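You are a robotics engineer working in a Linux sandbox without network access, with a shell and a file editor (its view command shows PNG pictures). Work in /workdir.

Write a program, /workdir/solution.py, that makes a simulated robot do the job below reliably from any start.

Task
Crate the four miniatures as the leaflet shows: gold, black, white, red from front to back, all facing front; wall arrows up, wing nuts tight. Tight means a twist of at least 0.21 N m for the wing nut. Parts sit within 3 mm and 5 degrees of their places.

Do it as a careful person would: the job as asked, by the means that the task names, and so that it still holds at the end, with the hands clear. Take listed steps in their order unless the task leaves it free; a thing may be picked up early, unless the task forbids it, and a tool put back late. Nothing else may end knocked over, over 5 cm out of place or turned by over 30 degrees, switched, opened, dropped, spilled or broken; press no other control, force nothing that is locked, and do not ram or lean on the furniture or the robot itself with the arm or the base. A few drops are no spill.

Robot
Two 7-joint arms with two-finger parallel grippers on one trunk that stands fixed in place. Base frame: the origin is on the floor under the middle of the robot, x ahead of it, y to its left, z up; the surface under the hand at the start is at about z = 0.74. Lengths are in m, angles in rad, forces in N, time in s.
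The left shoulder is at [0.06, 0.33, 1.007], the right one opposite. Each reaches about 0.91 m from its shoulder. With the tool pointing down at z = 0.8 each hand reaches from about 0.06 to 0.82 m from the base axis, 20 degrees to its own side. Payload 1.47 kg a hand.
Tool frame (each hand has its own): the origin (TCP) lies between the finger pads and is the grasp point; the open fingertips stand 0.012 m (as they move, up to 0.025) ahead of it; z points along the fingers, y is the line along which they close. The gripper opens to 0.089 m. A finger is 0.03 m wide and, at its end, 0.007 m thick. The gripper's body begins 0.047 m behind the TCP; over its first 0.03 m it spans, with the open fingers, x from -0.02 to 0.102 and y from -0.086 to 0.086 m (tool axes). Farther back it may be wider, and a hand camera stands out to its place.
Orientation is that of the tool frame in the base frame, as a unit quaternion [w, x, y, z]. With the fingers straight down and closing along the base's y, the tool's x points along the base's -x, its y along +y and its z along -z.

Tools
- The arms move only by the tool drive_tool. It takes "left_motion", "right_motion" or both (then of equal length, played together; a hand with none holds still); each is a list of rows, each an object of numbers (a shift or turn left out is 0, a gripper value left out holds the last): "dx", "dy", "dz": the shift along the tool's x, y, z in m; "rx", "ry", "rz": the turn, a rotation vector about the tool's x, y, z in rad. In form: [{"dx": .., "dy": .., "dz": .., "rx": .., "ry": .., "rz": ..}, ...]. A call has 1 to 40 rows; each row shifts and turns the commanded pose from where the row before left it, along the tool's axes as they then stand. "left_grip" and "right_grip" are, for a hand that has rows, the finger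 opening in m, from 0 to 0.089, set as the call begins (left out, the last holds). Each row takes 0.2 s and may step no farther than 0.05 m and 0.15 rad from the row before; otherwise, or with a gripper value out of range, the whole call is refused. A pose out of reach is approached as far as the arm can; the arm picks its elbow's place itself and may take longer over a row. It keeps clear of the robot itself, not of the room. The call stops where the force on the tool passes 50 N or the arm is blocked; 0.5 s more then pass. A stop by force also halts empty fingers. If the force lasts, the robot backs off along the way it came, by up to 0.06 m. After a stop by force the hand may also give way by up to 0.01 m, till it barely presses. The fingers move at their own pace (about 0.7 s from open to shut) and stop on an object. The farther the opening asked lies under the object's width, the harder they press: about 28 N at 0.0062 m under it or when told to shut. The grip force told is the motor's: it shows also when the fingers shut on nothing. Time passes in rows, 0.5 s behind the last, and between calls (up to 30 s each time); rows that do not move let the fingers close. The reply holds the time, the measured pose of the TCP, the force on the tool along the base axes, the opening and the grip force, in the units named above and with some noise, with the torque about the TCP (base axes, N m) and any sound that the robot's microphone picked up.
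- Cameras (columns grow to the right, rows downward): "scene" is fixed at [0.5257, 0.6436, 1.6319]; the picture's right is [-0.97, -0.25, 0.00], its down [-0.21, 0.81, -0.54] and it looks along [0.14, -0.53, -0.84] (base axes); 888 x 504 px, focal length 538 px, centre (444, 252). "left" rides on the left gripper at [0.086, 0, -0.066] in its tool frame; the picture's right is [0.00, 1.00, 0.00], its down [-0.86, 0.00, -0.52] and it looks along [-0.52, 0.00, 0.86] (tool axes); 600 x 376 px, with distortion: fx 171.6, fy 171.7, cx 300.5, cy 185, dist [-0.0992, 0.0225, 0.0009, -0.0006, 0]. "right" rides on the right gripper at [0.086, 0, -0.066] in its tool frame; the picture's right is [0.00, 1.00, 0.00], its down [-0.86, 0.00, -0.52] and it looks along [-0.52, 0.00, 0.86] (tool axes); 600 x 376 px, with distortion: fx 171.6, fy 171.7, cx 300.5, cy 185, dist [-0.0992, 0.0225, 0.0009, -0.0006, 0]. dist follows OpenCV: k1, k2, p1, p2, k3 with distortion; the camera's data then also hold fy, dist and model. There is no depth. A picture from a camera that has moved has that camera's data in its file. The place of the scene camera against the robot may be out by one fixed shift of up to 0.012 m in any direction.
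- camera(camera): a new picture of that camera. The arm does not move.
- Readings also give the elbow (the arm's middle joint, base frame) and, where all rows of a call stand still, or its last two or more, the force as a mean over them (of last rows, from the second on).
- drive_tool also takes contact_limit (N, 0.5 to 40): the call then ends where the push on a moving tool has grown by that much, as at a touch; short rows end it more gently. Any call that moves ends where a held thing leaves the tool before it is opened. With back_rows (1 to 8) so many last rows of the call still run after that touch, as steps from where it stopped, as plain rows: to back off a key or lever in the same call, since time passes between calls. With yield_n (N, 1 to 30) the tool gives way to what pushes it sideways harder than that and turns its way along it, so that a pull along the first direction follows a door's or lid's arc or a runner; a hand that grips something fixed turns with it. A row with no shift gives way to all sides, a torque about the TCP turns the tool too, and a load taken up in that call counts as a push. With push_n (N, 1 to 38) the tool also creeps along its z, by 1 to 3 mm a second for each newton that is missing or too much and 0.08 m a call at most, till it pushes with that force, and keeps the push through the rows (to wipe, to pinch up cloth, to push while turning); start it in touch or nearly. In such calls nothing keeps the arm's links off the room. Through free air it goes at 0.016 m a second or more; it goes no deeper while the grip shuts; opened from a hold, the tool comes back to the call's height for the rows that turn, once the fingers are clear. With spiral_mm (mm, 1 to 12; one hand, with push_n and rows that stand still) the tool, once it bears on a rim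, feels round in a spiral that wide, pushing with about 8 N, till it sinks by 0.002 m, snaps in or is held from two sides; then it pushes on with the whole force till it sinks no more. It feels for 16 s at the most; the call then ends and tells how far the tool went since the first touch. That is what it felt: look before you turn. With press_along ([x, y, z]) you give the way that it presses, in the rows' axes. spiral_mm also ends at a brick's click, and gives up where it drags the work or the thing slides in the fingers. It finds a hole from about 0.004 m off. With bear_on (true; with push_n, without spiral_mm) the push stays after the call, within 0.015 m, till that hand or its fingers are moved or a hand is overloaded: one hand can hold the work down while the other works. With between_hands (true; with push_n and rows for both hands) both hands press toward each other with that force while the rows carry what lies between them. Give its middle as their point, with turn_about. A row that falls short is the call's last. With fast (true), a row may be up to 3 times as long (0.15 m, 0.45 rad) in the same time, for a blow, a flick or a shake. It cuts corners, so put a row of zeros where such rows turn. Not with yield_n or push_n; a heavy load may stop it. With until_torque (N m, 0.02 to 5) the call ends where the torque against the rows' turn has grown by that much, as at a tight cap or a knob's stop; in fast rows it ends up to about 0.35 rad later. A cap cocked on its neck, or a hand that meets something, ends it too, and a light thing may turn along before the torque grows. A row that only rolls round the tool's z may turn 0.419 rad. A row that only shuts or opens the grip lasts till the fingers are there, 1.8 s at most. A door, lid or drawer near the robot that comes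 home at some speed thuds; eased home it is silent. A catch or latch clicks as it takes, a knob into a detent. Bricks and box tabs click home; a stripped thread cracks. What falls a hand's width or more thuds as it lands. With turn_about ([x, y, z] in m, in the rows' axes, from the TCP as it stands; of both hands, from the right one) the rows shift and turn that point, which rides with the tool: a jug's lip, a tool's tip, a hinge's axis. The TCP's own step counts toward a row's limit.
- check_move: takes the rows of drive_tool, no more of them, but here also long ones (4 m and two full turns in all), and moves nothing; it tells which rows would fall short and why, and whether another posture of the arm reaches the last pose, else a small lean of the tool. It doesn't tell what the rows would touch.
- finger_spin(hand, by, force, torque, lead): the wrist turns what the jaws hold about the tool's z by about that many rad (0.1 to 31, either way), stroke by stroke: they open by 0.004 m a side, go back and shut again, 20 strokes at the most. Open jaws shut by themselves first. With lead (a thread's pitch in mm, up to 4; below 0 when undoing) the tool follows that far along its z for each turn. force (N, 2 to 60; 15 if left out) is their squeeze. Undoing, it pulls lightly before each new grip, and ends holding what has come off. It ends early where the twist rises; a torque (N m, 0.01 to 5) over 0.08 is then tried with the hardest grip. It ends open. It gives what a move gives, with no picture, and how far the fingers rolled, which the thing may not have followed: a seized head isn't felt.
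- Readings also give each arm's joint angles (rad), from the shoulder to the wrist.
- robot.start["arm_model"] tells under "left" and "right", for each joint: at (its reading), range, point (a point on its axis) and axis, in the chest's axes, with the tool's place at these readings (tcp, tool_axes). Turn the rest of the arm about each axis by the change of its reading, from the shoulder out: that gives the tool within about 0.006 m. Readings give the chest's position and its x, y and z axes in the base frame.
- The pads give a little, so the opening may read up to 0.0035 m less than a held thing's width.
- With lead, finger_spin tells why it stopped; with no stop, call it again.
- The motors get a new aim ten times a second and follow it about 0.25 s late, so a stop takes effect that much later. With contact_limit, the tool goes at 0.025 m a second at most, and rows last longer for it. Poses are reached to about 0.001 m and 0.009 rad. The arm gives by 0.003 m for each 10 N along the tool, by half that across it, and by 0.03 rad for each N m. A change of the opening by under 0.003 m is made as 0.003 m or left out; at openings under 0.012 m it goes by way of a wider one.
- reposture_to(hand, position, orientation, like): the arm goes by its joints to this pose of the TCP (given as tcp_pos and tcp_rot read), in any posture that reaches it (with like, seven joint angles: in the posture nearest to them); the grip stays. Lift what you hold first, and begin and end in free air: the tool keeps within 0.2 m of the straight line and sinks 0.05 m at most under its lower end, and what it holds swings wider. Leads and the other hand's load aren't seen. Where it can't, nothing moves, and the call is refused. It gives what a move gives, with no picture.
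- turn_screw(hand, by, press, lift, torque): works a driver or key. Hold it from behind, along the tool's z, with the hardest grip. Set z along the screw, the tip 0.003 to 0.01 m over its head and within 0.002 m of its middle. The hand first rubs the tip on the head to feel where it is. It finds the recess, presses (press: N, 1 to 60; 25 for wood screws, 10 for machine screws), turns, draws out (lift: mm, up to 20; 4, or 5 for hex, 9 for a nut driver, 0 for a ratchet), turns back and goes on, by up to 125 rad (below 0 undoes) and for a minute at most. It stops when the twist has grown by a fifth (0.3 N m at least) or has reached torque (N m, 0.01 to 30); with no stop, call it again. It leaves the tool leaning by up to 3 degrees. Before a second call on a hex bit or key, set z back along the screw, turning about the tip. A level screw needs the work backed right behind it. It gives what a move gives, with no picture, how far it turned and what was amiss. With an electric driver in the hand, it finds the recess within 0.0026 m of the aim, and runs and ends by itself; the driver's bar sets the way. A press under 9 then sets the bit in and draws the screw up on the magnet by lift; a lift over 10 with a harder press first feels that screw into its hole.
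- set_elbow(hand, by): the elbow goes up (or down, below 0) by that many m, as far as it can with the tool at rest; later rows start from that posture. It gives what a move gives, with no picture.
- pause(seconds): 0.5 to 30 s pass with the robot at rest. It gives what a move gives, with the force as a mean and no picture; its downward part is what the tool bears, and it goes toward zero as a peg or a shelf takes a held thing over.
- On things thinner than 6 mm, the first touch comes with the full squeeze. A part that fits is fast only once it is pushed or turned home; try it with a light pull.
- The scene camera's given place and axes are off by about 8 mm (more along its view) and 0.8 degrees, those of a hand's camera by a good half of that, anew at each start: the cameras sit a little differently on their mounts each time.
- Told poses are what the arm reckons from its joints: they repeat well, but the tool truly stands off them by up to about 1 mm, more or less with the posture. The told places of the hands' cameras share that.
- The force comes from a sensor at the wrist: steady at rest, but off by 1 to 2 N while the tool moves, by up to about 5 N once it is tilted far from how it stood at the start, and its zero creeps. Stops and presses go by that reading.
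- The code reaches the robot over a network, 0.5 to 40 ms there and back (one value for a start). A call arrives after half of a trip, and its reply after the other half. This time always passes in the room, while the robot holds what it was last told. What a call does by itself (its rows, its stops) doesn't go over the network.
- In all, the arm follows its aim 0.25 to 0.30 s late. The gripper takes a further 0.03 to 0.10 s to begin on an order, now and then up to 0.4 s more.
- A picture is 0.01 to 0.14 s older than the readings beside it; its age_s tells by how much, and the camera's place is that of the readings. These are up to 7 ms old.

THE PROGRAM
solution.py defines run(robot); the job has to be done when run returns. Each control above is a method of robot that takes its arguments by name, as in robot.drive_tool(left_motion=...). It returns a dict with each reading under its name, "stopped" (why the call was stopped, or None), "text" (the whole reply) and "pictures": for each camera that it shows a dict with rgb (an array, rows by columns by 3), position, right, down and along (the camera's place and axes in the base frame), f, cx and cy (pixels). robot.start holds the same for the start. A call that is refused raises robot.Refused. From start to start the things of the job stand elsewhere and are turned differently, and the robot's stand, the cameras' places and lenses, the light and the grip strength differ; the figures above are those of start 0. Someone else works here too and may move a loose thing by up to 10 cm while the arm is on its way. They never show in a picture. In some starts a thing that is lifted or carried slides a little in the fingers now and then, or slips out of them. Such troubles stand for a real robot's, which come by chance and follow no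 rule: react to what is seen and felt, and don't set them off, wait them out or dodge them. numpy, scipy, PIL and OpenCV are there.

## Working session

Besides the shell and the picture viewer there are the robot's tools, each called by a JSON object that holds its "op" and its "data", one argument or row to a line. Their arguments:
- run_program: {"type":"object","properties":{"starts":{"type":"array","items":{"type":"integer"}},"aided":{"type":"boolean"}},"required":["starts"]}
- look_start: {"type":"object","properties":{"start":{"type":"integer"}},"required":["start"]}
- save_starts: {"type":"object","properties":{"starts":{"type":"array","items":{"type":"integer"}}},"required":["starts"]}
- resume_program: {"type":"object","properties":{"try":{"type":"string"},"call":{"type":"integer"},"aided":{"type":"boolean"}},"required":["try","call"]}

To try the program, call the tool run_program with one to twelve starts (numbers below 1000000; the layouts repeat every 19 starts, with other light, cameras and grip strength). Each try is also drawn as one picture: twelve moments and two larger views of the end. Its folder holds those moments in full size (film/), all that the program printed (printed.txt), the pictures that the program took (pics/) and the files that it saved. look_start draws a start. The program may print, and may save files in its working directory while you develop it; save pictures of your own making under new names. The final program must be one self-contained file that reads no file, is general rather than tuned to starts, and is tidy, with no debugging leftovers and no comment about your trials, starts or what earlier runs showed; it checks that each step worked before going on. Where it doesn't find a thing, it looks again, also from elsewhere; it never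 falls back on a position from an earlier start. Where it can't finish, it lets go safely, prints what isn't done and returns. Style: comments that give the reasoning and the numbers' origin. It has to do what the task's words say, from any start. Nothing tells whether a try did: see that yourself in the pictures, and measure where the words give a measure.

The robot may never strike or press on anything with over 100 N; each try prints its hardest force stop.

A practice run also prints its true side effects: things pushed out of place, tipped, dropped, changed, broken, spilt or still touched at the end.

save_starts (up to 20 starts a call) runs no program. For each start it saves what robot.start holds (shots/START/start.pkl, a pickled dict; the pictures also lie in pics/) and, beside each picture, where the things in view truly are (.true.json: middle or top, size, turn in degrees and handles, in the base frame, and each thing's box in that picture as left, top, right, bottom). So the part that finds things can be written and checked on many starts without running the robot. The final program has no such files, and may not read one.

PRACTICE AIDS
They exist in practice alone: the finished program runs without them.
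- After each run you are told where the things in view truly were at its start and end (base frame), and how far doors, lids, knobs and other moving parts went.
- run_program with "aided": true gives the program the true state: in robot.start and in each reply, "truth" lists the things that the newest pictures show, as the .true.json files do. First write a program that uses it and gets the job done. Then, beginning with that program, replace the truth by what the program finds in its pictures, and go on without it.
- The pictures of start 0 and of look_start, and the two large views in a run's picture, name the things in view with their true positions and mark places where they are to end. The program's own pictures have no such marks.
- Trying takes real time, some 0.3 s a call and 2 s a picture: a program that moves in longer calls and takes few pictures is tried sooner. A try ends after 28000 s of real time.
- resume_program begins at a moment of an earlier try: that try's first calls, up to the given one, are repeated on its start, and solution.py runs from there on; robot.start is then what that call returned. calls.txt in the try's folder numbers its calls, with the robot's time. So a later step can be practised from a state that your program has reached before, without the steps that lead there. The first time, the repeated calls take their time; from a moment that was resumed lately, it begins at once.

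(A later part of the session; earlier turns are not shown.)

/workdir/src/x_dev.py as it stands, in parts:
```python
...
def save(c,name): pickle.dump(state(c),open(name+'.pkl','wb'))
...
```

{"op": "run_program", "data": {
  "starts": [159,160,161,162,163,164,165,166]
}}

```text
start 159: the program ran to its end; ended at 2450 s after 1247 calls; force stops 0; side effects: none; picture: runs/056_start159/film.png
truly, at the start (base frame, m): gold framed miniature middle [0.617, 0.22, 0.794], turned -90.0 degrees; crate wall middle [0.697, 0.385, 0.805], turned -90.0 degrees; black framed miniature middle [0.457, 0.22, 0.794], turned -90.0 degrees; crate wall middle [0.617, 0.385, 0.805], turned -90.0 degrees; white framed miniature middle [0.697, 0.22, 0.794], turned -90.0 degrees; crate wall middle [0.537, 0.385, 0.805], turned -90.0 degrees; red framed miniature middle [0.537, 0.22, 0.794], turned -90.0 degrees; crate wall middle [0.457, 0.385, 0.805], turned -90.0 degrees; black foam comb middle [0.492, -0.1, 0.762], turned -90.0 degrees; blue foam comb middle [0.657, -0.1, 0.761], turned -90.0 degrees; lid batten middle [0.499, 0.035, 0.755], turned 0.0 degrees; black foam comb middle [0.492, -0.158, 0.762], turned -90.0 degrees; blue foam comb middle [0.657, -0.158, 0.761], turned -90.0 degrees; lid batten middle [0.447, 0.035, 0.755], turned 0.0 degrees; crate lid middle [0.716, -0.33, 0.763], turned 103.0 degrees; wing nut middle [0.583, -0.402, 0.748], turned -106.0 degrees
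truly, at the end (base frame, m): crate wall middle [0.634, 0.11, 0.827], turned -180.0 degrees; crate wall middle [0.635, -0.043, 0.827], turned -180.0 degrees; crate wall middle [0.558, 0.033, 0.827], turned -90.0 degrees; lid batten middle [0.634, -0.046, 0.895], turned -90.0 degrees; lid batten middle [0.634, 0.115, 0.895], turned -90.0 degrees; crate lid middle [0.635, 0.034, 0.897], turned 90.0 degrees; wing nut middle [0.716, -0.047, 0.91], turned -128.0 degrees; wing nut middle [0.555, -0.047, 0.91], turned -126.0 degrees; wing nut middle [0.715, 0.114, 0.91], turned -33.0 degrees; wing nut middle [0.554, 0.114, 0.91], turned -38.0 degrees
Trying again: no nut can be brought to its place.
The crate is packed and shut.

start 160: the program ran to its end; ended at 2379 s after 1275 calls; force stops 0; side effects: none; picture: runs/056_start160/film.png
truly, at the start (base frame, m): gold framed miniature middle [0.467, 0.22, 0.794], turned -90.0 degrees; crate wall middle [0.547, 0.385, 0.805], turned -90.0 degrees; black framed miniature middle [0.307, 0.22, 0.794], turned -90.0 degrees; crate wall middle [0.467, 0.385, 0.805], turned -90.0 degrees; white framed miniature middle [0.547, 0.22, 0.794], turned -90.0 degrees; crate wall middle [0.387, 0.385, 0.805], turned -90.0 degrees; red framed miniature middle [0.387, 0.22, 0.794], turned -90.0 degrees; crate wall middle [0.307, 0.385, 0.805], turned -90.0 degrees; black foam comb middle [0.342, -0.1, 0.762], turned -90.0 degrees; blue foam comb middle [0.507, -0.1, 0.761], turned -90.0 degrees; lid batten middle [0.349, 0.035, 0.755], turned 0.0 degrees; black foam comb middle [0.342, -0.158, 0.762], turned -90.0 degrees; blue foam comb middle [0.5, -0.177, 0.761], turned 94.0 degrees; lid batten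 middle [0.275, 0.224, 0.755], turned -179.0 degrees; crate lid middle [0.492, -0.326, 0.763], turned -102.0 degrees; wing nut middle [0.331, -0.426, 0.747], turned 81.0 degrees
truly, at the end (base frame, m): crate wall middle [0.485, -0.041, 0.827], turned 180.0 degrees; crate wall middle [0.409, 0.035, 0.827], turned -90.0 degrees; lid batten middle [0.486, 0.116, 0.895], turned -90.0 degrees; lid batten middle [0.486, -0.044, 0.895], turned 90.0 degrees; crate lid middle [0.487, 0.035, 0.897], turned -90.0 degrees; wing nut middle [0.405, -0.045, 0.91], turned 56.0 degrees; wing nut middle [0.566, 0.116, 0.91], turned -124.0 degrees; wing nut middle [0.566, -0.045, 0.91], turned 51.0 degrees; wing nut middle [0.405, 0.116, 0.91], turned -36.0 degrees; crating job board middle [0.427, 0.035, 0.754], turned -90.0 degrees; crate base middle [0.485, 0.035, 0.831], turned -90.0 degrees
Trying again: the miniature has left the fingers.
Trying again: the batten has left the fingers.
The crate is packed and shut.

start 161: the program ran to its end; ended at 2400 s after 1260 calls; force stops 0; side effects: none; picture: runs/056_start161/film.png
truly, at the start (base frame, m): gold framed miniature middle [0.667, 0.27, 0.794], turned -90.0 degrees; crate wall middle [0.747, 0.435, 0.805], turned -90.0 degrees; black framed miniature middle [0.507, 0.27, 0.794], turned -90.0 degrees; crate wall middle [0.667, 0.435, 0.805], turned -90.0 degrees; white framed miniature middle [0.747, 0.27, 0.794], turned -90.0 degrees; crate wall middle [0.587, 0.435, 0.805], turned -90.0 degrees; red framed miniature middle [0.587, 0.27, 0.794], turned -90.0 degrees; crate wall middle [0.507, 0.435, 0.805], turned -90.0 degrees; black foam comb middle [0.542, -0.05, 0.762],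 turned -90.0 degrees; blue foam comb middle [0.707, -0.05, 0.761], turned -90.0 degrees; lid batten middle [0.54, 0.101, 0.755], turned 166.0 degrees; black foam comb middle [0.542, -0.108, 0.762], turned -90.0 degrees; blue foam comb middle [0.501, -0.321, 0.761], turned 17.0 degrees; lid batten middle [0.475, 0.075, 0.755], turned -1.0 degrees; crate lid middle [0.782, -0.266, 0.763], turned -149.0 degrees; wing nut middle [0.575, -0.176, 0.756], turned 94.0 degrees
truly, at the end (base frame, m): crate wall middle [0.688, 0.162, 0.827], turned 180.0 degrees; crate wall middle [0.612, 0.085, 0.827], turned -90.0 degrees; lid batten middle [0.688, 0.165, 0.895], turned -90.0 degrees; lid batten middle [0.689, 0.006, 0.895], turned 90.0 degrees; crate lid middle [0.689, 0.085, 0.897], turned -90.0 degrees; wing nut middle [0.607, 0.005, 0.91], turned 55.0 degrees; wing nut middle [0.768, 0.004, 0.91], turned -126.0 degrees; wing nut middle [0.608, 0.166, 0.91], turned 54.0 degrees; wing nut middle [0.769, 0.165, 0.91], turned 144.0 degrees
Trying again: the nut is not where it should be.
The crate is packed and shut.

start 162: the program ran to its end; ended at 2245 s after 1176 calls; force stops 0; side effects: none; picture: runs/056_start162/film.png
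truly, at the start (base frame, m): gold framed miniature middle [0.517, 0.22, 0.794], turned -90.0 degrees; crate wall middle [0.597, 0.385, 0.805], turned -90.0 degrees; black framed miniature middle [0.357, 0.22, 0.794], turned -90.0 degrees; crate wall middle [0.517, 0.385, 0.805], turned -90.0 degrees; white framed miniature middle [0.597, 0.22, 0.794], turned -90.0 degrees; crate wall middle [0.437, 0.385, 0.805], turned -90.0 degrees; red framed miniature middle [0.437, 0.22, 0.794], turned -90.0 degrees; crate wall middle [0.357, 0.385, 0.805], turned -90.0 degrees; black foam comb middle [0.392, -0.1, 0.762], turned -90.0 degrees; blue foam comb middle [0.557, -0.1, 0.761], turned -90.0 degrees; lid batten middle [0.399, 0.035, 0.755], turned 0.0 degrees; black foam comb middle [0.392, -0.158, 0.762], turned -90.0 degrees; blue foam comb middle [0.557, -0.158, 0.761], turned -90.0 degrees; lid batten middle [0.304, 0.111, 0.752], turned 173.0 degrees; crate lid middle [0.518, -0.389, 0.763], turned -100.0 degrees; wing nut middle [0.488, -0.223, 0.756], turned 170.0 degrees
truly, at the end (base frame, m): crate wall middle [0.533, 0.111, 0.827], turned 180.0 degrees; crate wall middle [0.532, -0.041, 0.827], turned 180.0 degrees; crate wall middle [0.457, 0.035, 0.827], turned -90.0 degrees; lid batten middle [0.533, 0.116, 0.895], turned -90.0 degrees; lid batten middle [0.532, -0.045, 0.895], turned 90.0 degrees; crate lid middle [0.533, 0.036, 0.897], turned -90.0 degrees; wing nut middle [0.614, 0.115, 0.91], turned 141.0 degrees; wing nut middle [0.453, 0.116, 0.91], turned 47.0 degrees; wing nut middle [0.452, -0.045, 0.91], turned -129.0 degrees; wing nut middle [0.613, -0.046, 0.91], turned -38.0 degrees
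Trying again: the miniature has left the fingers.
The crate is packed and shut.

start 163: the program ran to its end; ended at 2447 s after 1245 calls; force stops 0; side effects: none; picture: runs/056_start163/film.png
truly, at the start (base frame, m): gold framed miniature middle [0.567, 0.27, 0.794], turned -90.0 degrees; crate wall middle [0.647, 0.435, 0.805], turned -90.0 degrees; black framed miniature middle [0.407, 0.27, 0.794], turned -90.0 degrees; crate wall middle [0.567, 0.435, 0.805], turned -90.0 degrees; white framed miniature middle [0.647, 0.27, 0.794], turned -90.0 degrees; crate wall middle [0.487, 0.435, 0.805], turned -90.0 degrees; red framed miniature middle [0.487, 0.27, 0.794], turned -90.0 degrees; crate wall middle [0.407, 0.435, 0.805], turned -90.0 degrees; black foam comb middle [0.442, -0.05, 0.762], turned -90.0 degrees; blue foam comb middle [0.638, -0.051, 0.761], turned 84.0 degrees; lid batten middle [0.449, 0.085, 0.755], turned 0.0 degrees; black foam comb middle [0.595, -0.104, 0.762], turned -92.0 degrees; blue foam comb middle [0.386, -0.216, 0.761], turned 20.0 degrees; lid batten middle [0.397, 0.085, 0.755], turned 0.0 degrees; crate lid middle [0.63, -0.319, 0.763], turned -78.0 degrees; wing nut middle [0.613, -0.184, 0.756], turned -103.0 degrees
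truly, at the end (base frame, m): crate wall middle [0.584, 0.163, 0.827], turned 180.0 degrees; crate wall middle [0.584, 0.01, 0.827], turned -180.0 degrees; lid batten middle [0.585, 0.006, 0.895], turned -90.0 degrees; lid batten middle [0.584, 0.166, 0.895], turned 90.0 degrees; crate lid middle [0.585, 0.086, 0.897], turned -90.0 degrees; wing nut middle [0.503, 0.006, 0.91], turned -126.0 degrees; wing nut middle [0.665, 0.166, 0.91], turned 54.0 degrees; wing nut middle [0.504, 0.167, 0.91], turned -127.0 degrees; wing nut middle [0.664, 0.005, 0.91], turned 50.0 degrees; crating job board middle [0.527, 0.085, 0.754], turned -90.0 degrees; crate base middle [0.584, 0.086, 0.831], turned -90.0 degrees
Trying again: the blue comb has left the fingers.
The crate is packed and shut.

start 164: the program ran to its end; ended at 2177 s after 1133 calls; force stops 0; side effects: none; picture: runs/056_start164/film.png
truly, at the start (base frame, m): gold framed miniature middle [0.567, 0.17, 0.794], turned -90.0 degrees; crate wall middle [0.647, 0.335, 0.805], turned -90.0 degrees; black framed miniature middle [0.407, 0.17, 0.794], turned -90.0 degrees; crate wall middle [0.567, 0.335, 0.805], turned -90.0 degrees; white framed miniature middle [0.647, 0.17, 0.794], turned -90.0 degrees; crate wall middle [0.487, 0.335, 0.805], turned -90.0 degrees; red framed miniature middle [0.487, 0.17, 0.794], turned -90.0 degrees; crate wall middle [0.407, 0.335, 0.805], turned -90.0 degrees; black foam comb middle [0.442, -0.15, 0.762], turned -90.0 degrees; blue foam comb middle [0.607, -0.15, 0.761], turned -90.0 degrees; lid batten middle [0.449, -0.015, 0.755], turned 0.0 degrees; black foam comb middle [0.442, -0.208, 0.762], turned -90.0 degrees; blue foam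 comb middle [0.607, -0.208, 0.761], turned -90.0 degrees; lid batten middle [0.397, -0.015, 0.755], turned 0.0 degrees; crate lid middle [0.587, -0.345, 0.763], turned -90.0 degrees; wing nut middle [0.456, -0.365, 0.756], turned 10.0 degrees
truly, at the end (base frame, m): crate wall middle [0.582, 0.062, 0.827], turned 180.0 degrees; crate wall middle [0.582, -0.091, 0.827], turned 180.0 degrees; crate wall middle [0.506, -0.015, 0.827], turned -90.0 degrees; lid batten middle [0.582, -0.094, 0.895], turned -90.0 degrees; lid batten middle [0.582, 0.067, 0.895], turned -90.0 degrees; crate lid middle [0.582, -0.014, 0.897], turned -90.0 degrees; wing nut middle [0.663, 0.065, 0.91], turned 148.0 degrees; wing nut middle [0.502, 0.066, 0.91], turned -40.0 degrees; wing nut middle [0.501, -0.095, 0.91], turned -128.0 degrees; wing nut middle [0.662, -0.096, 0.91], turned 50.0 degrees
Trying again: the nut is not where it should be.
The crate is packed and shut.

start 165: the program ran to its end; ended at 4236 s after 1975 calls; force stops 0; side effects: none; picture: runs/056_start165/film.png
truly, at the start (base frame, m): gold framed miniature middle [0.517, 0.27, 0.794], turned -90.0 degrees; crate wall middle [0.597, 0.435, 0.805], turned -90.0 degrees; black framed miniature middle [0.357, 0.27, 0.794], turned -90.0 degrees; crate wall middle [0.517, 0.435, 0.805], turned -90.0 degrees; white framed miniature middle [0.597, 0.27, 0.794], turned -90.0 degrees; crate wall middle [0.437, 0.435, 0.805], turned -90.0 degrees; red framed miniature middle [0.437, 0.27, 0.794], turned -90.0 degrees; crate wall middle [0.357, 0.435, 0.805], turned -90.0 degrees; black foam comb middle [0.392, -0.05, 0.762], turned -90.0 degrees; blue foam comb middle [0.557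, -0.05, 0.761], turned -90.0 degrees; lid batten middle [0.399, 0.085, 0.755], turned 0.0 degrees; black foam comb middle [0.345, -0.11, 0.762], turned 89.0 degrees; blue foam comb middle [0.557, -0.108, 0.761], turned -90.0 degrees; lid batten middle [0.314, 0.068, 0.755], turned -159.0 degrees; crate lid middle [0.623, -0.267, 0.763], turned 1.0 degrees; wing nut middle [0.391, -0.357, 0.746], turned 48.0 degrees
truly, at the end (base frame, m): crate wall middle [0.534, 0.01, 0.827], turned -180.0 degrees; crate wall middle [0.458, 0.087, 0.827], turned -90.0 degrees; lid batten middle [0.533, 0.167, 0.895], turned 90.0 degrees; lid batten middle [0.535, 0.007, 0.895], turned 90.0 degrees; crate lid middle [0.535, 0.086, 0.897], turned 90.0 degrees; wing nut middle [0.615, 0.006, 0.91], turned 142.0 degrees; wing nut middle [0.454, 0.006, 0.91], turned -35.0 degrees; wing nut middle [0.614, 0.167, 0.91], turned 147.0 degrees; wing nut middle [0.453, 0.167, 0.91], turned -38.0 degrees; crating job board middle [0.477, 0.084, 0.754], turned -90.0 degrees; crate base middle [0.534, 0.086, 0.831], turned -90.0 degrees
Trying again: the miniature has left the fingers.
Trying again: the blue comb has left the fingers.
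Trying again: the miniature is not where it should be.
Trying again: the miniature is not where it should be.
Trying again: the nut is not where it should be.
Trying again: the batten is not where it should be.
Trying again: the nut is not where it should be.
Trying again: the nut is not where it should be.
Trying again: the nut is not where it should be.
Trying again: the nut is not where it should be.
Trying again: the nut is not where it should be.
Trying again: the nut is not where it should be.
Trying again: the nut has left the fingers.
Trying again: the nut is not where it should be.
Trying again: the nut is not where it should be.
Trying again: the nut is not where it should be.
The crate is packed and shut.

start 166: the program ran to its end; ended at 2149 s after 1156 calls; force stops 0; side effects: none; picture: runs/056_start166/film.png
truly, at the start (base frame, m): gold framed miniature middle [0.567, 0.22, 0.794], turned -90.0 degrees; crate wall middle [0.647, 0.385, 0.805], turned -90.0 degrees; black framed miniature middle [0.407, 0.22, 0.794], turned -90.0 degrees; crate wall middle [0.567, 0.385, 0.805], turned -90.0 degrees; white framed miniature middle [0.647, 0.22, 0.794], turned -90.0 degrees; crate wall middle [0.487, 0.385, 0.805], turned -90.0 degrees; red framed miniature middle [0.487, 0.22, 0.794], turned -90.0 degrees; crate wall middle [0.407, 0.385, 0.805], turned -90.0 degrees; black foam comb middle [0.442, -0.1, 0.762], turned -90.0 degrees; blue foam comb middle [0.607, -0.1, 0.761], turned -90.0 degrees; lid batten middle [0.449, 0.035, 0.755], turned 0.0 degrees; black foam comb middle [0.442, -0.158, 0.762], turned -90.0 degrees; blue foam comb middle [0.607, -0.158, 0.761], turned -90.0 degrees; lid batten middle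 [0.397, 0.035, 0.755], turned 0.0 degrees; crate lid middle [0.662, -0.337, 0.763], turned 118.0 degrees; wing nut middle [0.484, -0.305, 0.755], turned -56.0 degrees
truly, at the end (base frame, m): crate wall middle [0.583, 0.113, 0.827], turned -180.0 degrees; crate wall middle [0.584, -0.04, 0.827], turned -179.0 degrees; crate wall middle [0.508, 0.036, 0.827], turned -89.0 degrees; lid batten middle [0.585, -0.043, 0.895], turned 90.0 degrees; lid batten middle [0.583, 0.117, 0.895], turned 90.0 degrees; crate lid middle [0.585, 0.037, 0.897], turned 90.0 degrees; wing nut middle [0.665, -0.043, 0.91], turned -122.0 degrees; wing nut middle [0.664, 0.118, 0.91], turned -123.0 degrees; wing nut middle [0.503, 0.116, 0.91], turned -129.0 degrees; wing nut middle [0.504, -0.045, 0.91], turned 53.0 degrees
Trying again: the batten has left the fingers.
The crate is packed and shut.
```

```bash
cd /workdir; ls runs/056_start165 runs/056_start165/film; head -5 runs/056_start165/calls.txt | cut -c1-200; ls runs/056_start165/pics | wc -l; ls runs/056_start165/views | head -3; cat runs/056_start165/printed.txt | head -30
```

```text
runs/056_start165:
calls.txt
film
film.png
pics
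printed.txt
solution.py

runs/056_start165/film:
00_0s.png
01_51s.png
02_187s.png
03_338s.png
04_575s.png
05_1121s.png
06_1381s.png
07_1897s.png
08_2337s.png
09_2875s.png
10_3929s.png
11_4236s.png
1 3.0 s reposture_to
2 5.5 s reposture_to
3 7.9 s reposture_to
4 10.4 s reposture_to
5 10.5 s camera
794
Trying again: the miniature has left the fingers.
Trying again: the blue comb has left the fingers.
Trying again: the miniature is not where it should be.
Trying again: the miniature is not where it should be.
Trying again: the nut is not where it should be.
Trying again: the batten is not where it should be.
Trying again: the nut is not where it should be.
Trying again: the nut is not where it should be.
Trying again: the nut is not where it should be.
Trying again: the nut is not where it should be.
Trying again: the nut is not where it should be.
Trying again: the nut is not where it should be.
Trying again: the nut has left the fingers.
Trying again: the nut is not where it should be.
Trying again: the nut is not where it should be.
Trying again: the nut is not where it should be.
The crate is packed and shut.ls: cannot access 'runs/056_start165/views': No such file or directory
```

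View /workdir/runs/056_start165/film.png

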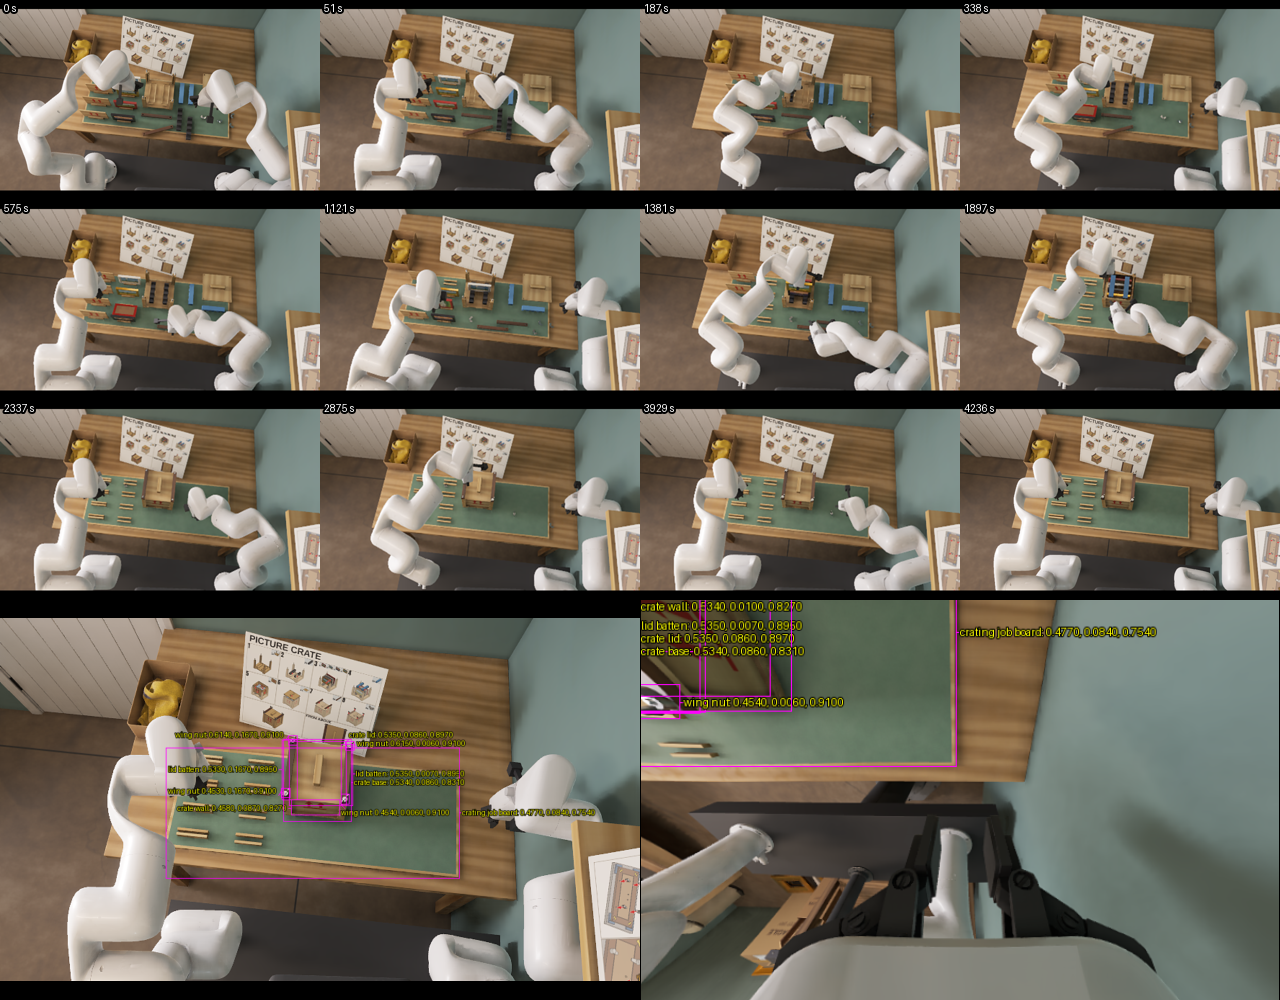

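```bash
cd /workdir && cat > sheet.py <<'E'
import sys,glob
from PIL import Image,ImageDraw
d,t0,t1=sys.argv[1],float(sys.argv[2]),float(sys.argv[3]); N=int(sys.argv[4]) if len(sys.argv)>4 else 30
T={int(l.split()[0]):float(l.split()[1]) for l in open(d+'/calls.txt') if l[0].isdigit()}
fs=sorted([(int(f.split('/')[-1].split('_')[0]),f) for f in glob.glob(d+'/pics/*.png')])
fs=[(n,f) for n,f in fs if t0<=T.get(n,0)<=t1]
if len(sys.argv)>5: fs=[(n,f) for n,f in fs if sys.argv[5] in f]
print(len(fs))
if len(fs)>N: fs=[fs[round(i*(len(fs)-1)/(N-1))] for i in range(N)]
W=Image.new('RGB',(400*5,250*((len(fs)+4)//5)))
for i,(n,f) in enumerate(fs):
    im=Image.open(f).convert('RGB').resize((400,250)); ImageDraw.Draw(im).text((3,3),'%d %.0fs %s'%(n,T.get(n,0),f.split('_')[-1][:-4]),fill=(255,255,0),font_size=16)
    W.paste(im,((i%5)*400,(i//5)*250))
W.save('/tmp/m.png')
E
python sheet.py runs/056_start165 150 420 30
```

```text
17
```

View /tmp/m.png

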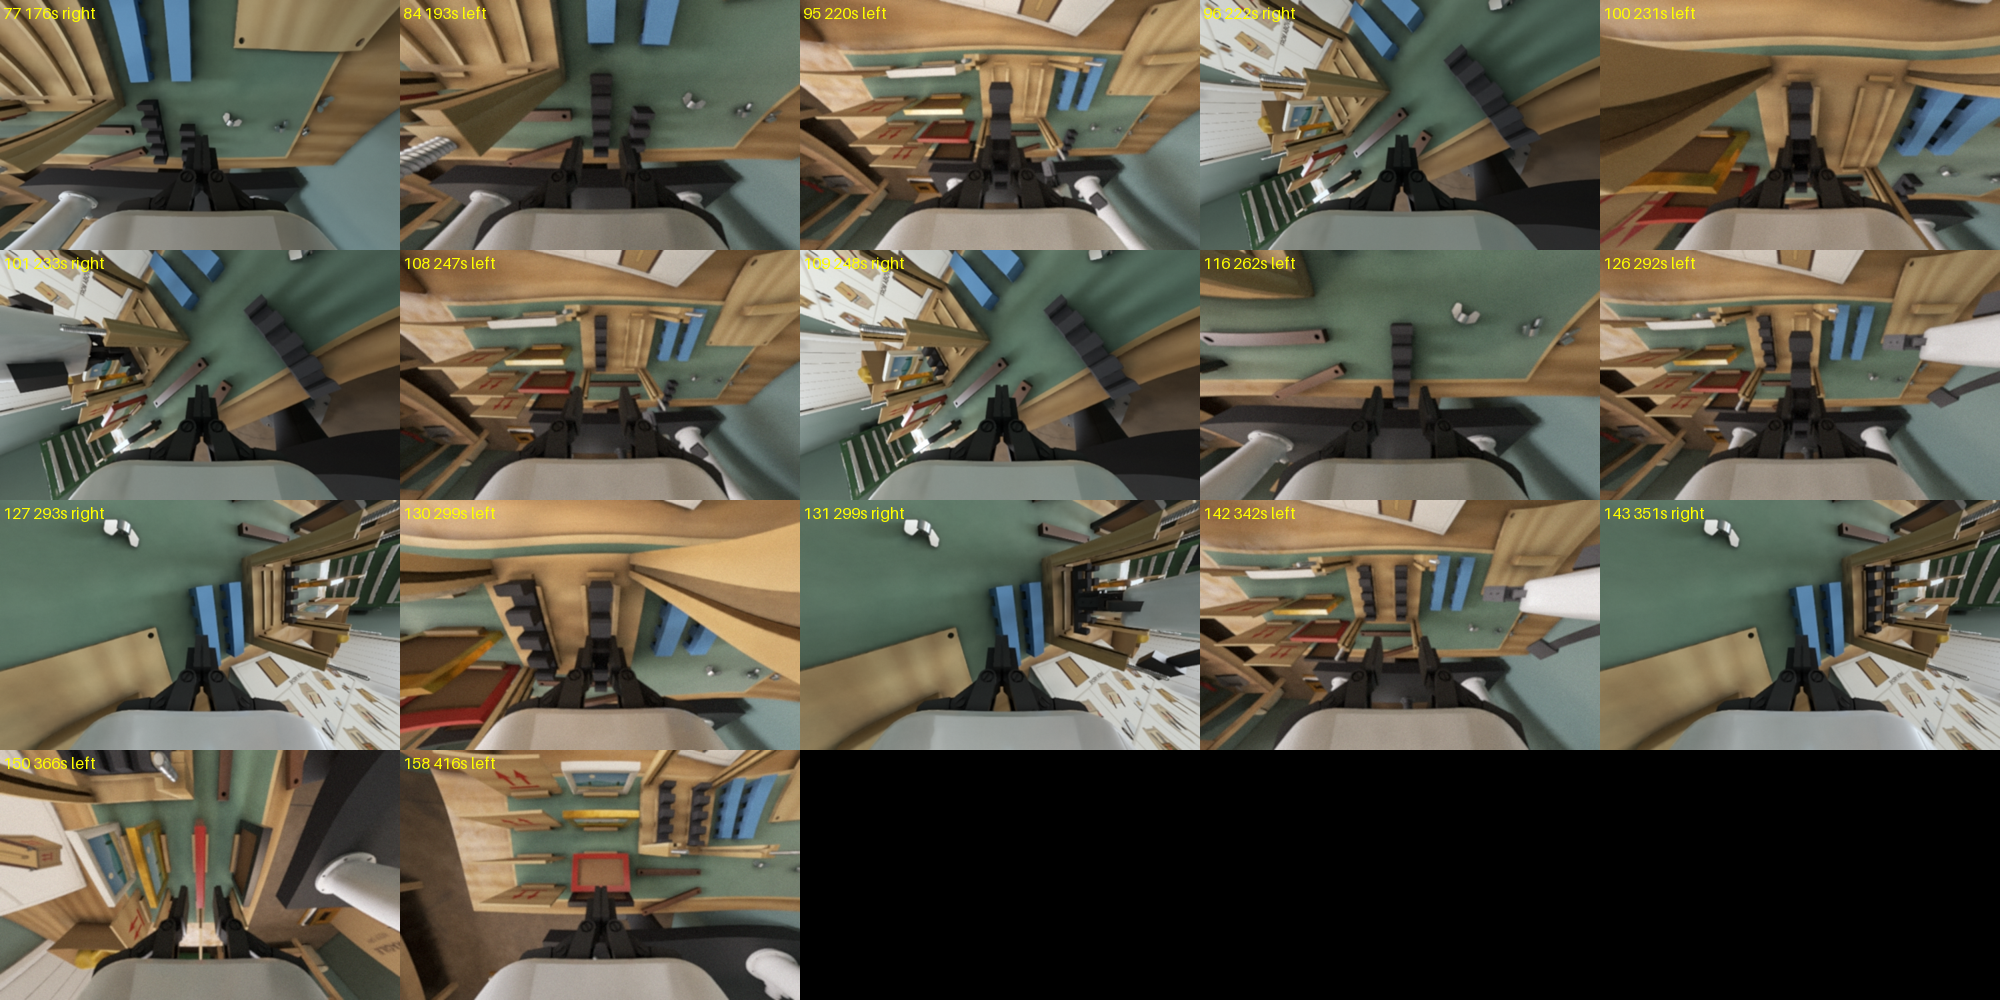

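```bash
cd /workdir && python sheet.py runs/056_start165 2250 4000 40 right; awk '{print $4}' runs/056_start165/calls.txt | sort | uniq -c
```

```text
108
    394 camera
    999 drive_tool
    582 reposture_to
```

View /tmp/m.png

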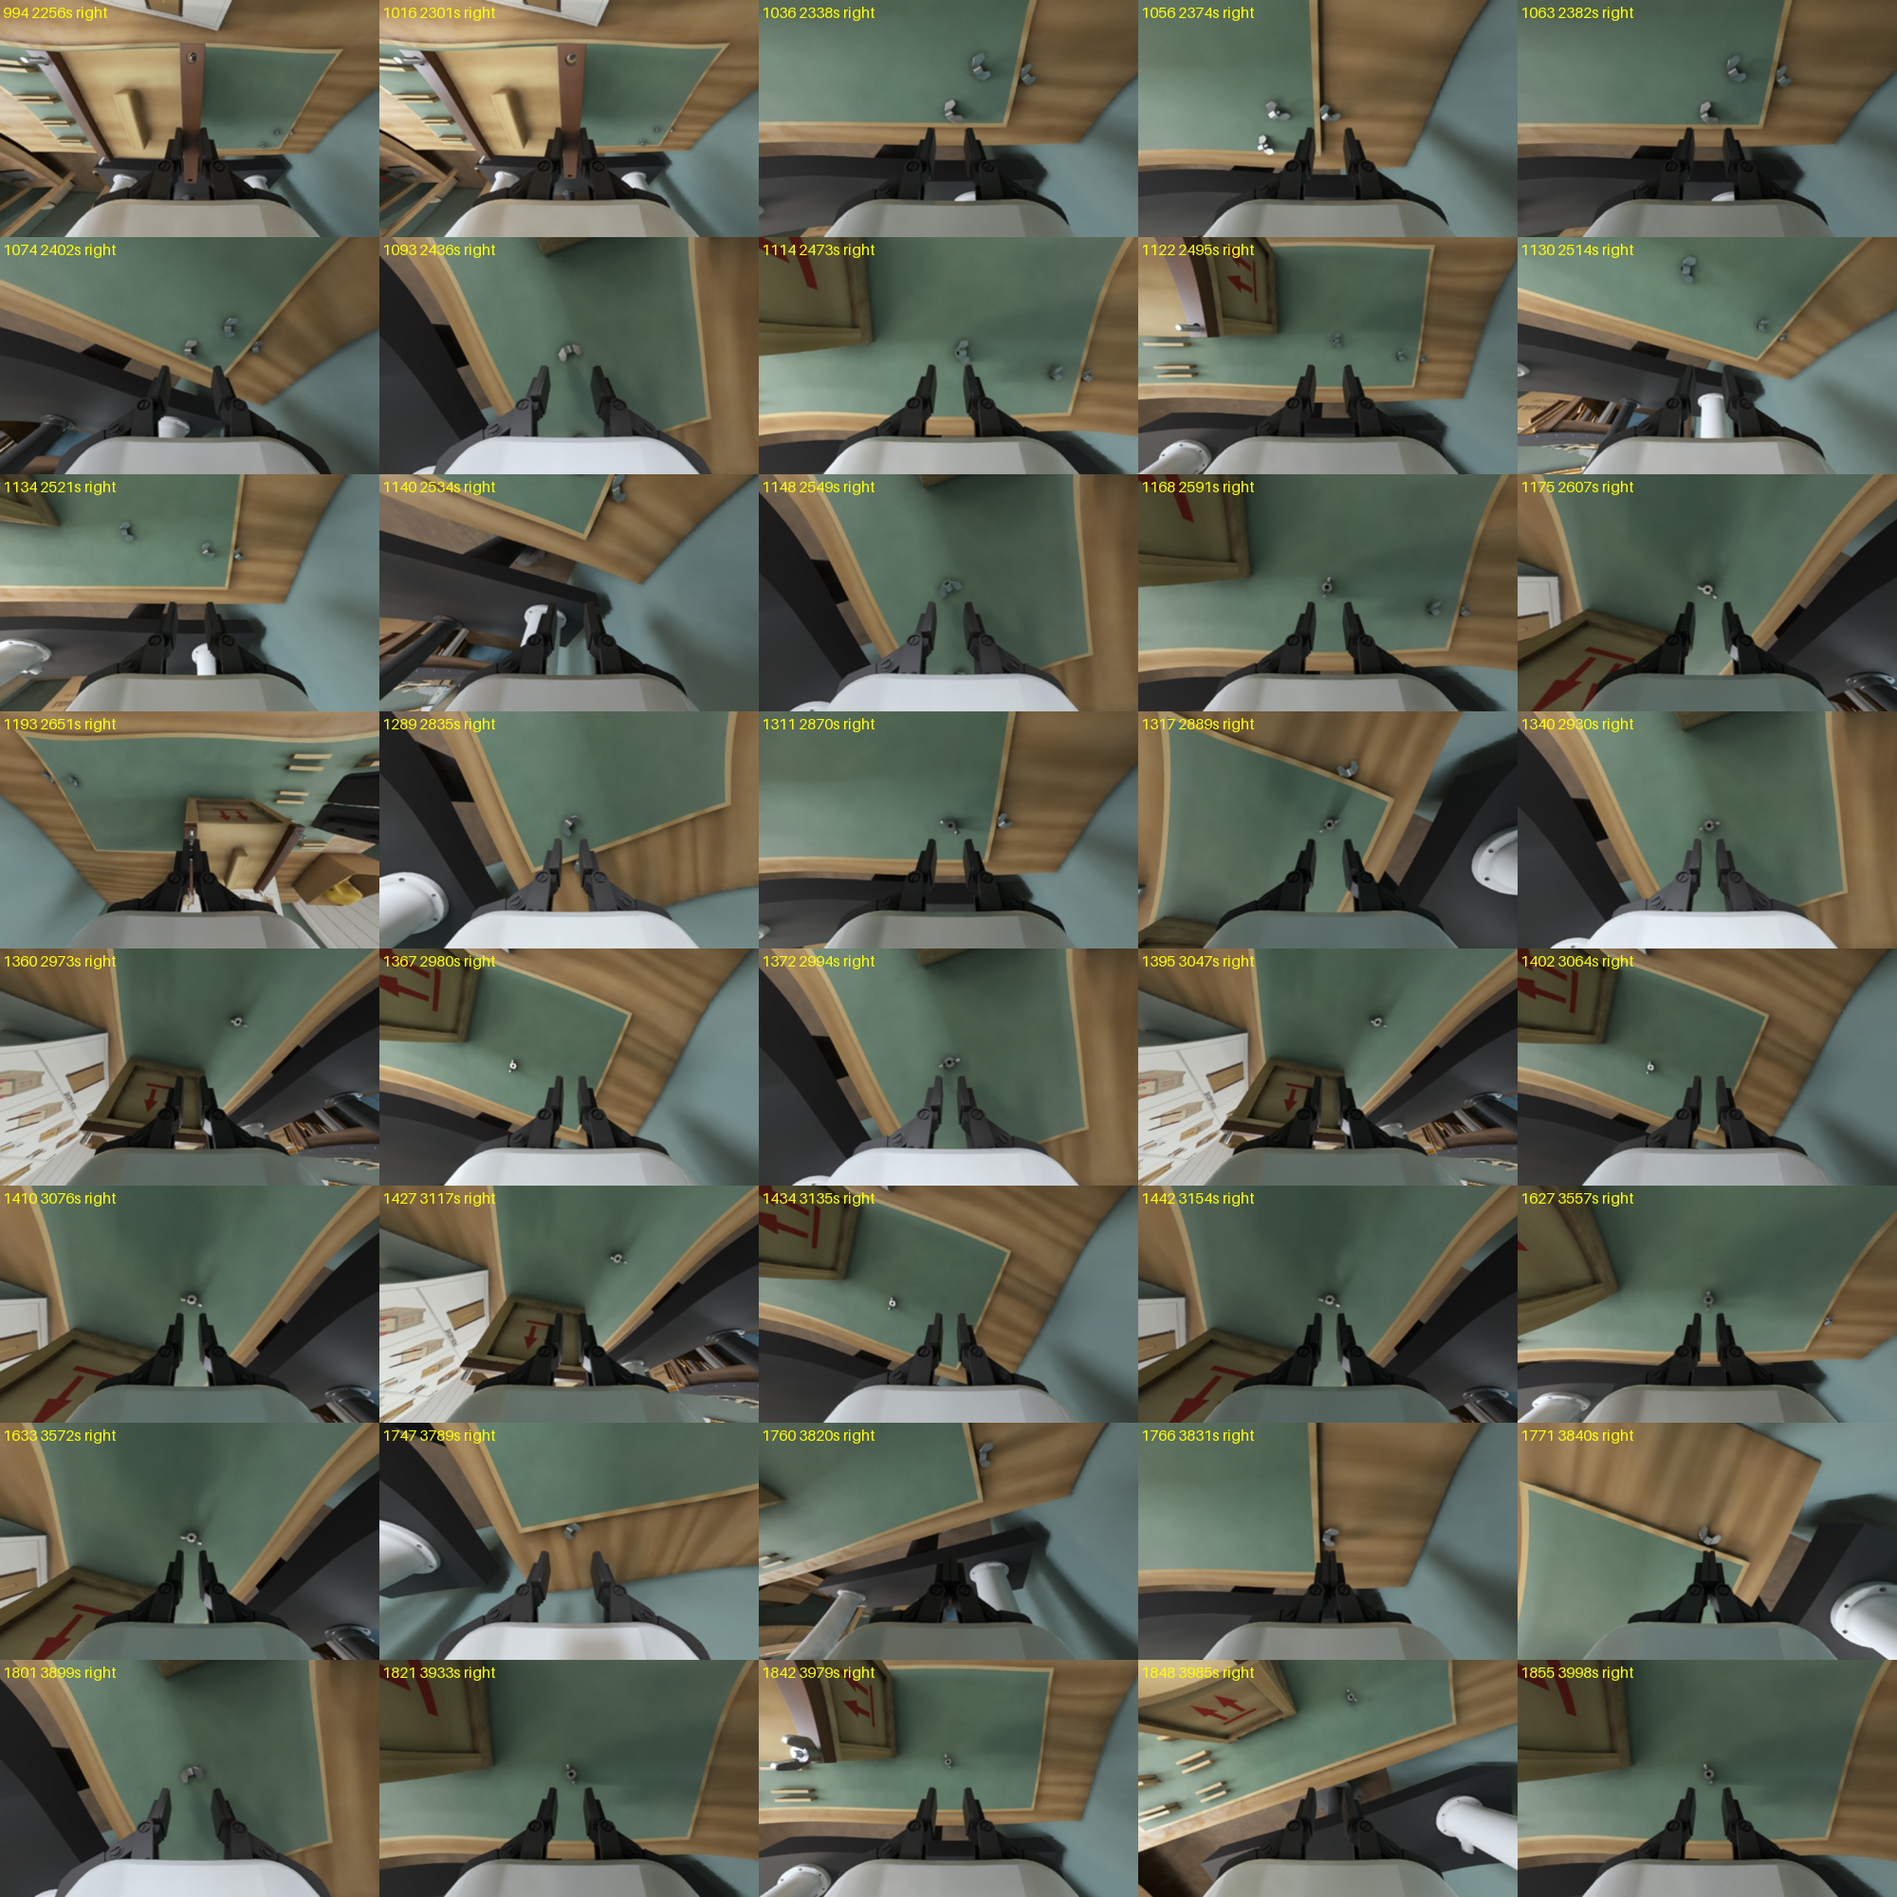

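```bash
cd /workdir && python sheet.py runs/056_start165 2925 3180 40; awk '$1>=1340 && $1<=1450 {printf "%s:%s ", $1, substr($4,1,3)}' runs/056_start165/calls.txt
```

```text
31
1340:rep 1341:cam 1342:rep 1343:rep 1344:cam 1345:dri 1346:rep 1347:rep 1348:dri 1349:cam 1350:dri 1351:dri 1352:dri 1353:dri 1354:dri 1355:dri 1356:rep 1357:rep 1358:rep 1359:cam 1360:rep 1361:cam 1362:rep 1363:rep 1364:cam 1365:rep 1366:cam 1367:rep 1368:cam 1369:rep 1370:cam 1371:rep 1372:rep 1373:cam 1374:rep 1375:rep 1376:cam 1377:dri 1378:rep 1379:rep 1380:rep 1381:dri 1382:cam 1383:dri 1384:dri 1385:dri 1386:dri 1387:dri 1388:rep 1389:rep 1390:rep 1391:rep 1392:cam 1393:cam 1394:dri 1395:cam 1396:cam 1397:dri 1398:dri 1399:rep 1400:rep 1401:dri 1402:dri 1403:dri 1404:dri 1405:dri 1406:dri 1407:rep 1408:rep 1409:dri 1410:cam 1411:dri 1412:dri 1413:dri 1414:dri 1415:dri 1416:dri 1417:dri 1418:dri 1419:dri 1420:dri 1421:dri 1422:dri 1423:dri 1424:dri 1425:dri 1426:dri 1427:dri 1428:dri 1429:dri 1430:dri 1431:dri 1432:dri 1433:dri 1434:dri 1435:dri 1436:dri 1437:dri 1438:dri 1439:dri 1440:dri 1441:dri 1442:dri 1443:dri 1444:dri 1445:dri 1446:dri 1447:dri 1448:dri 1449:dri 1450:dri 
```

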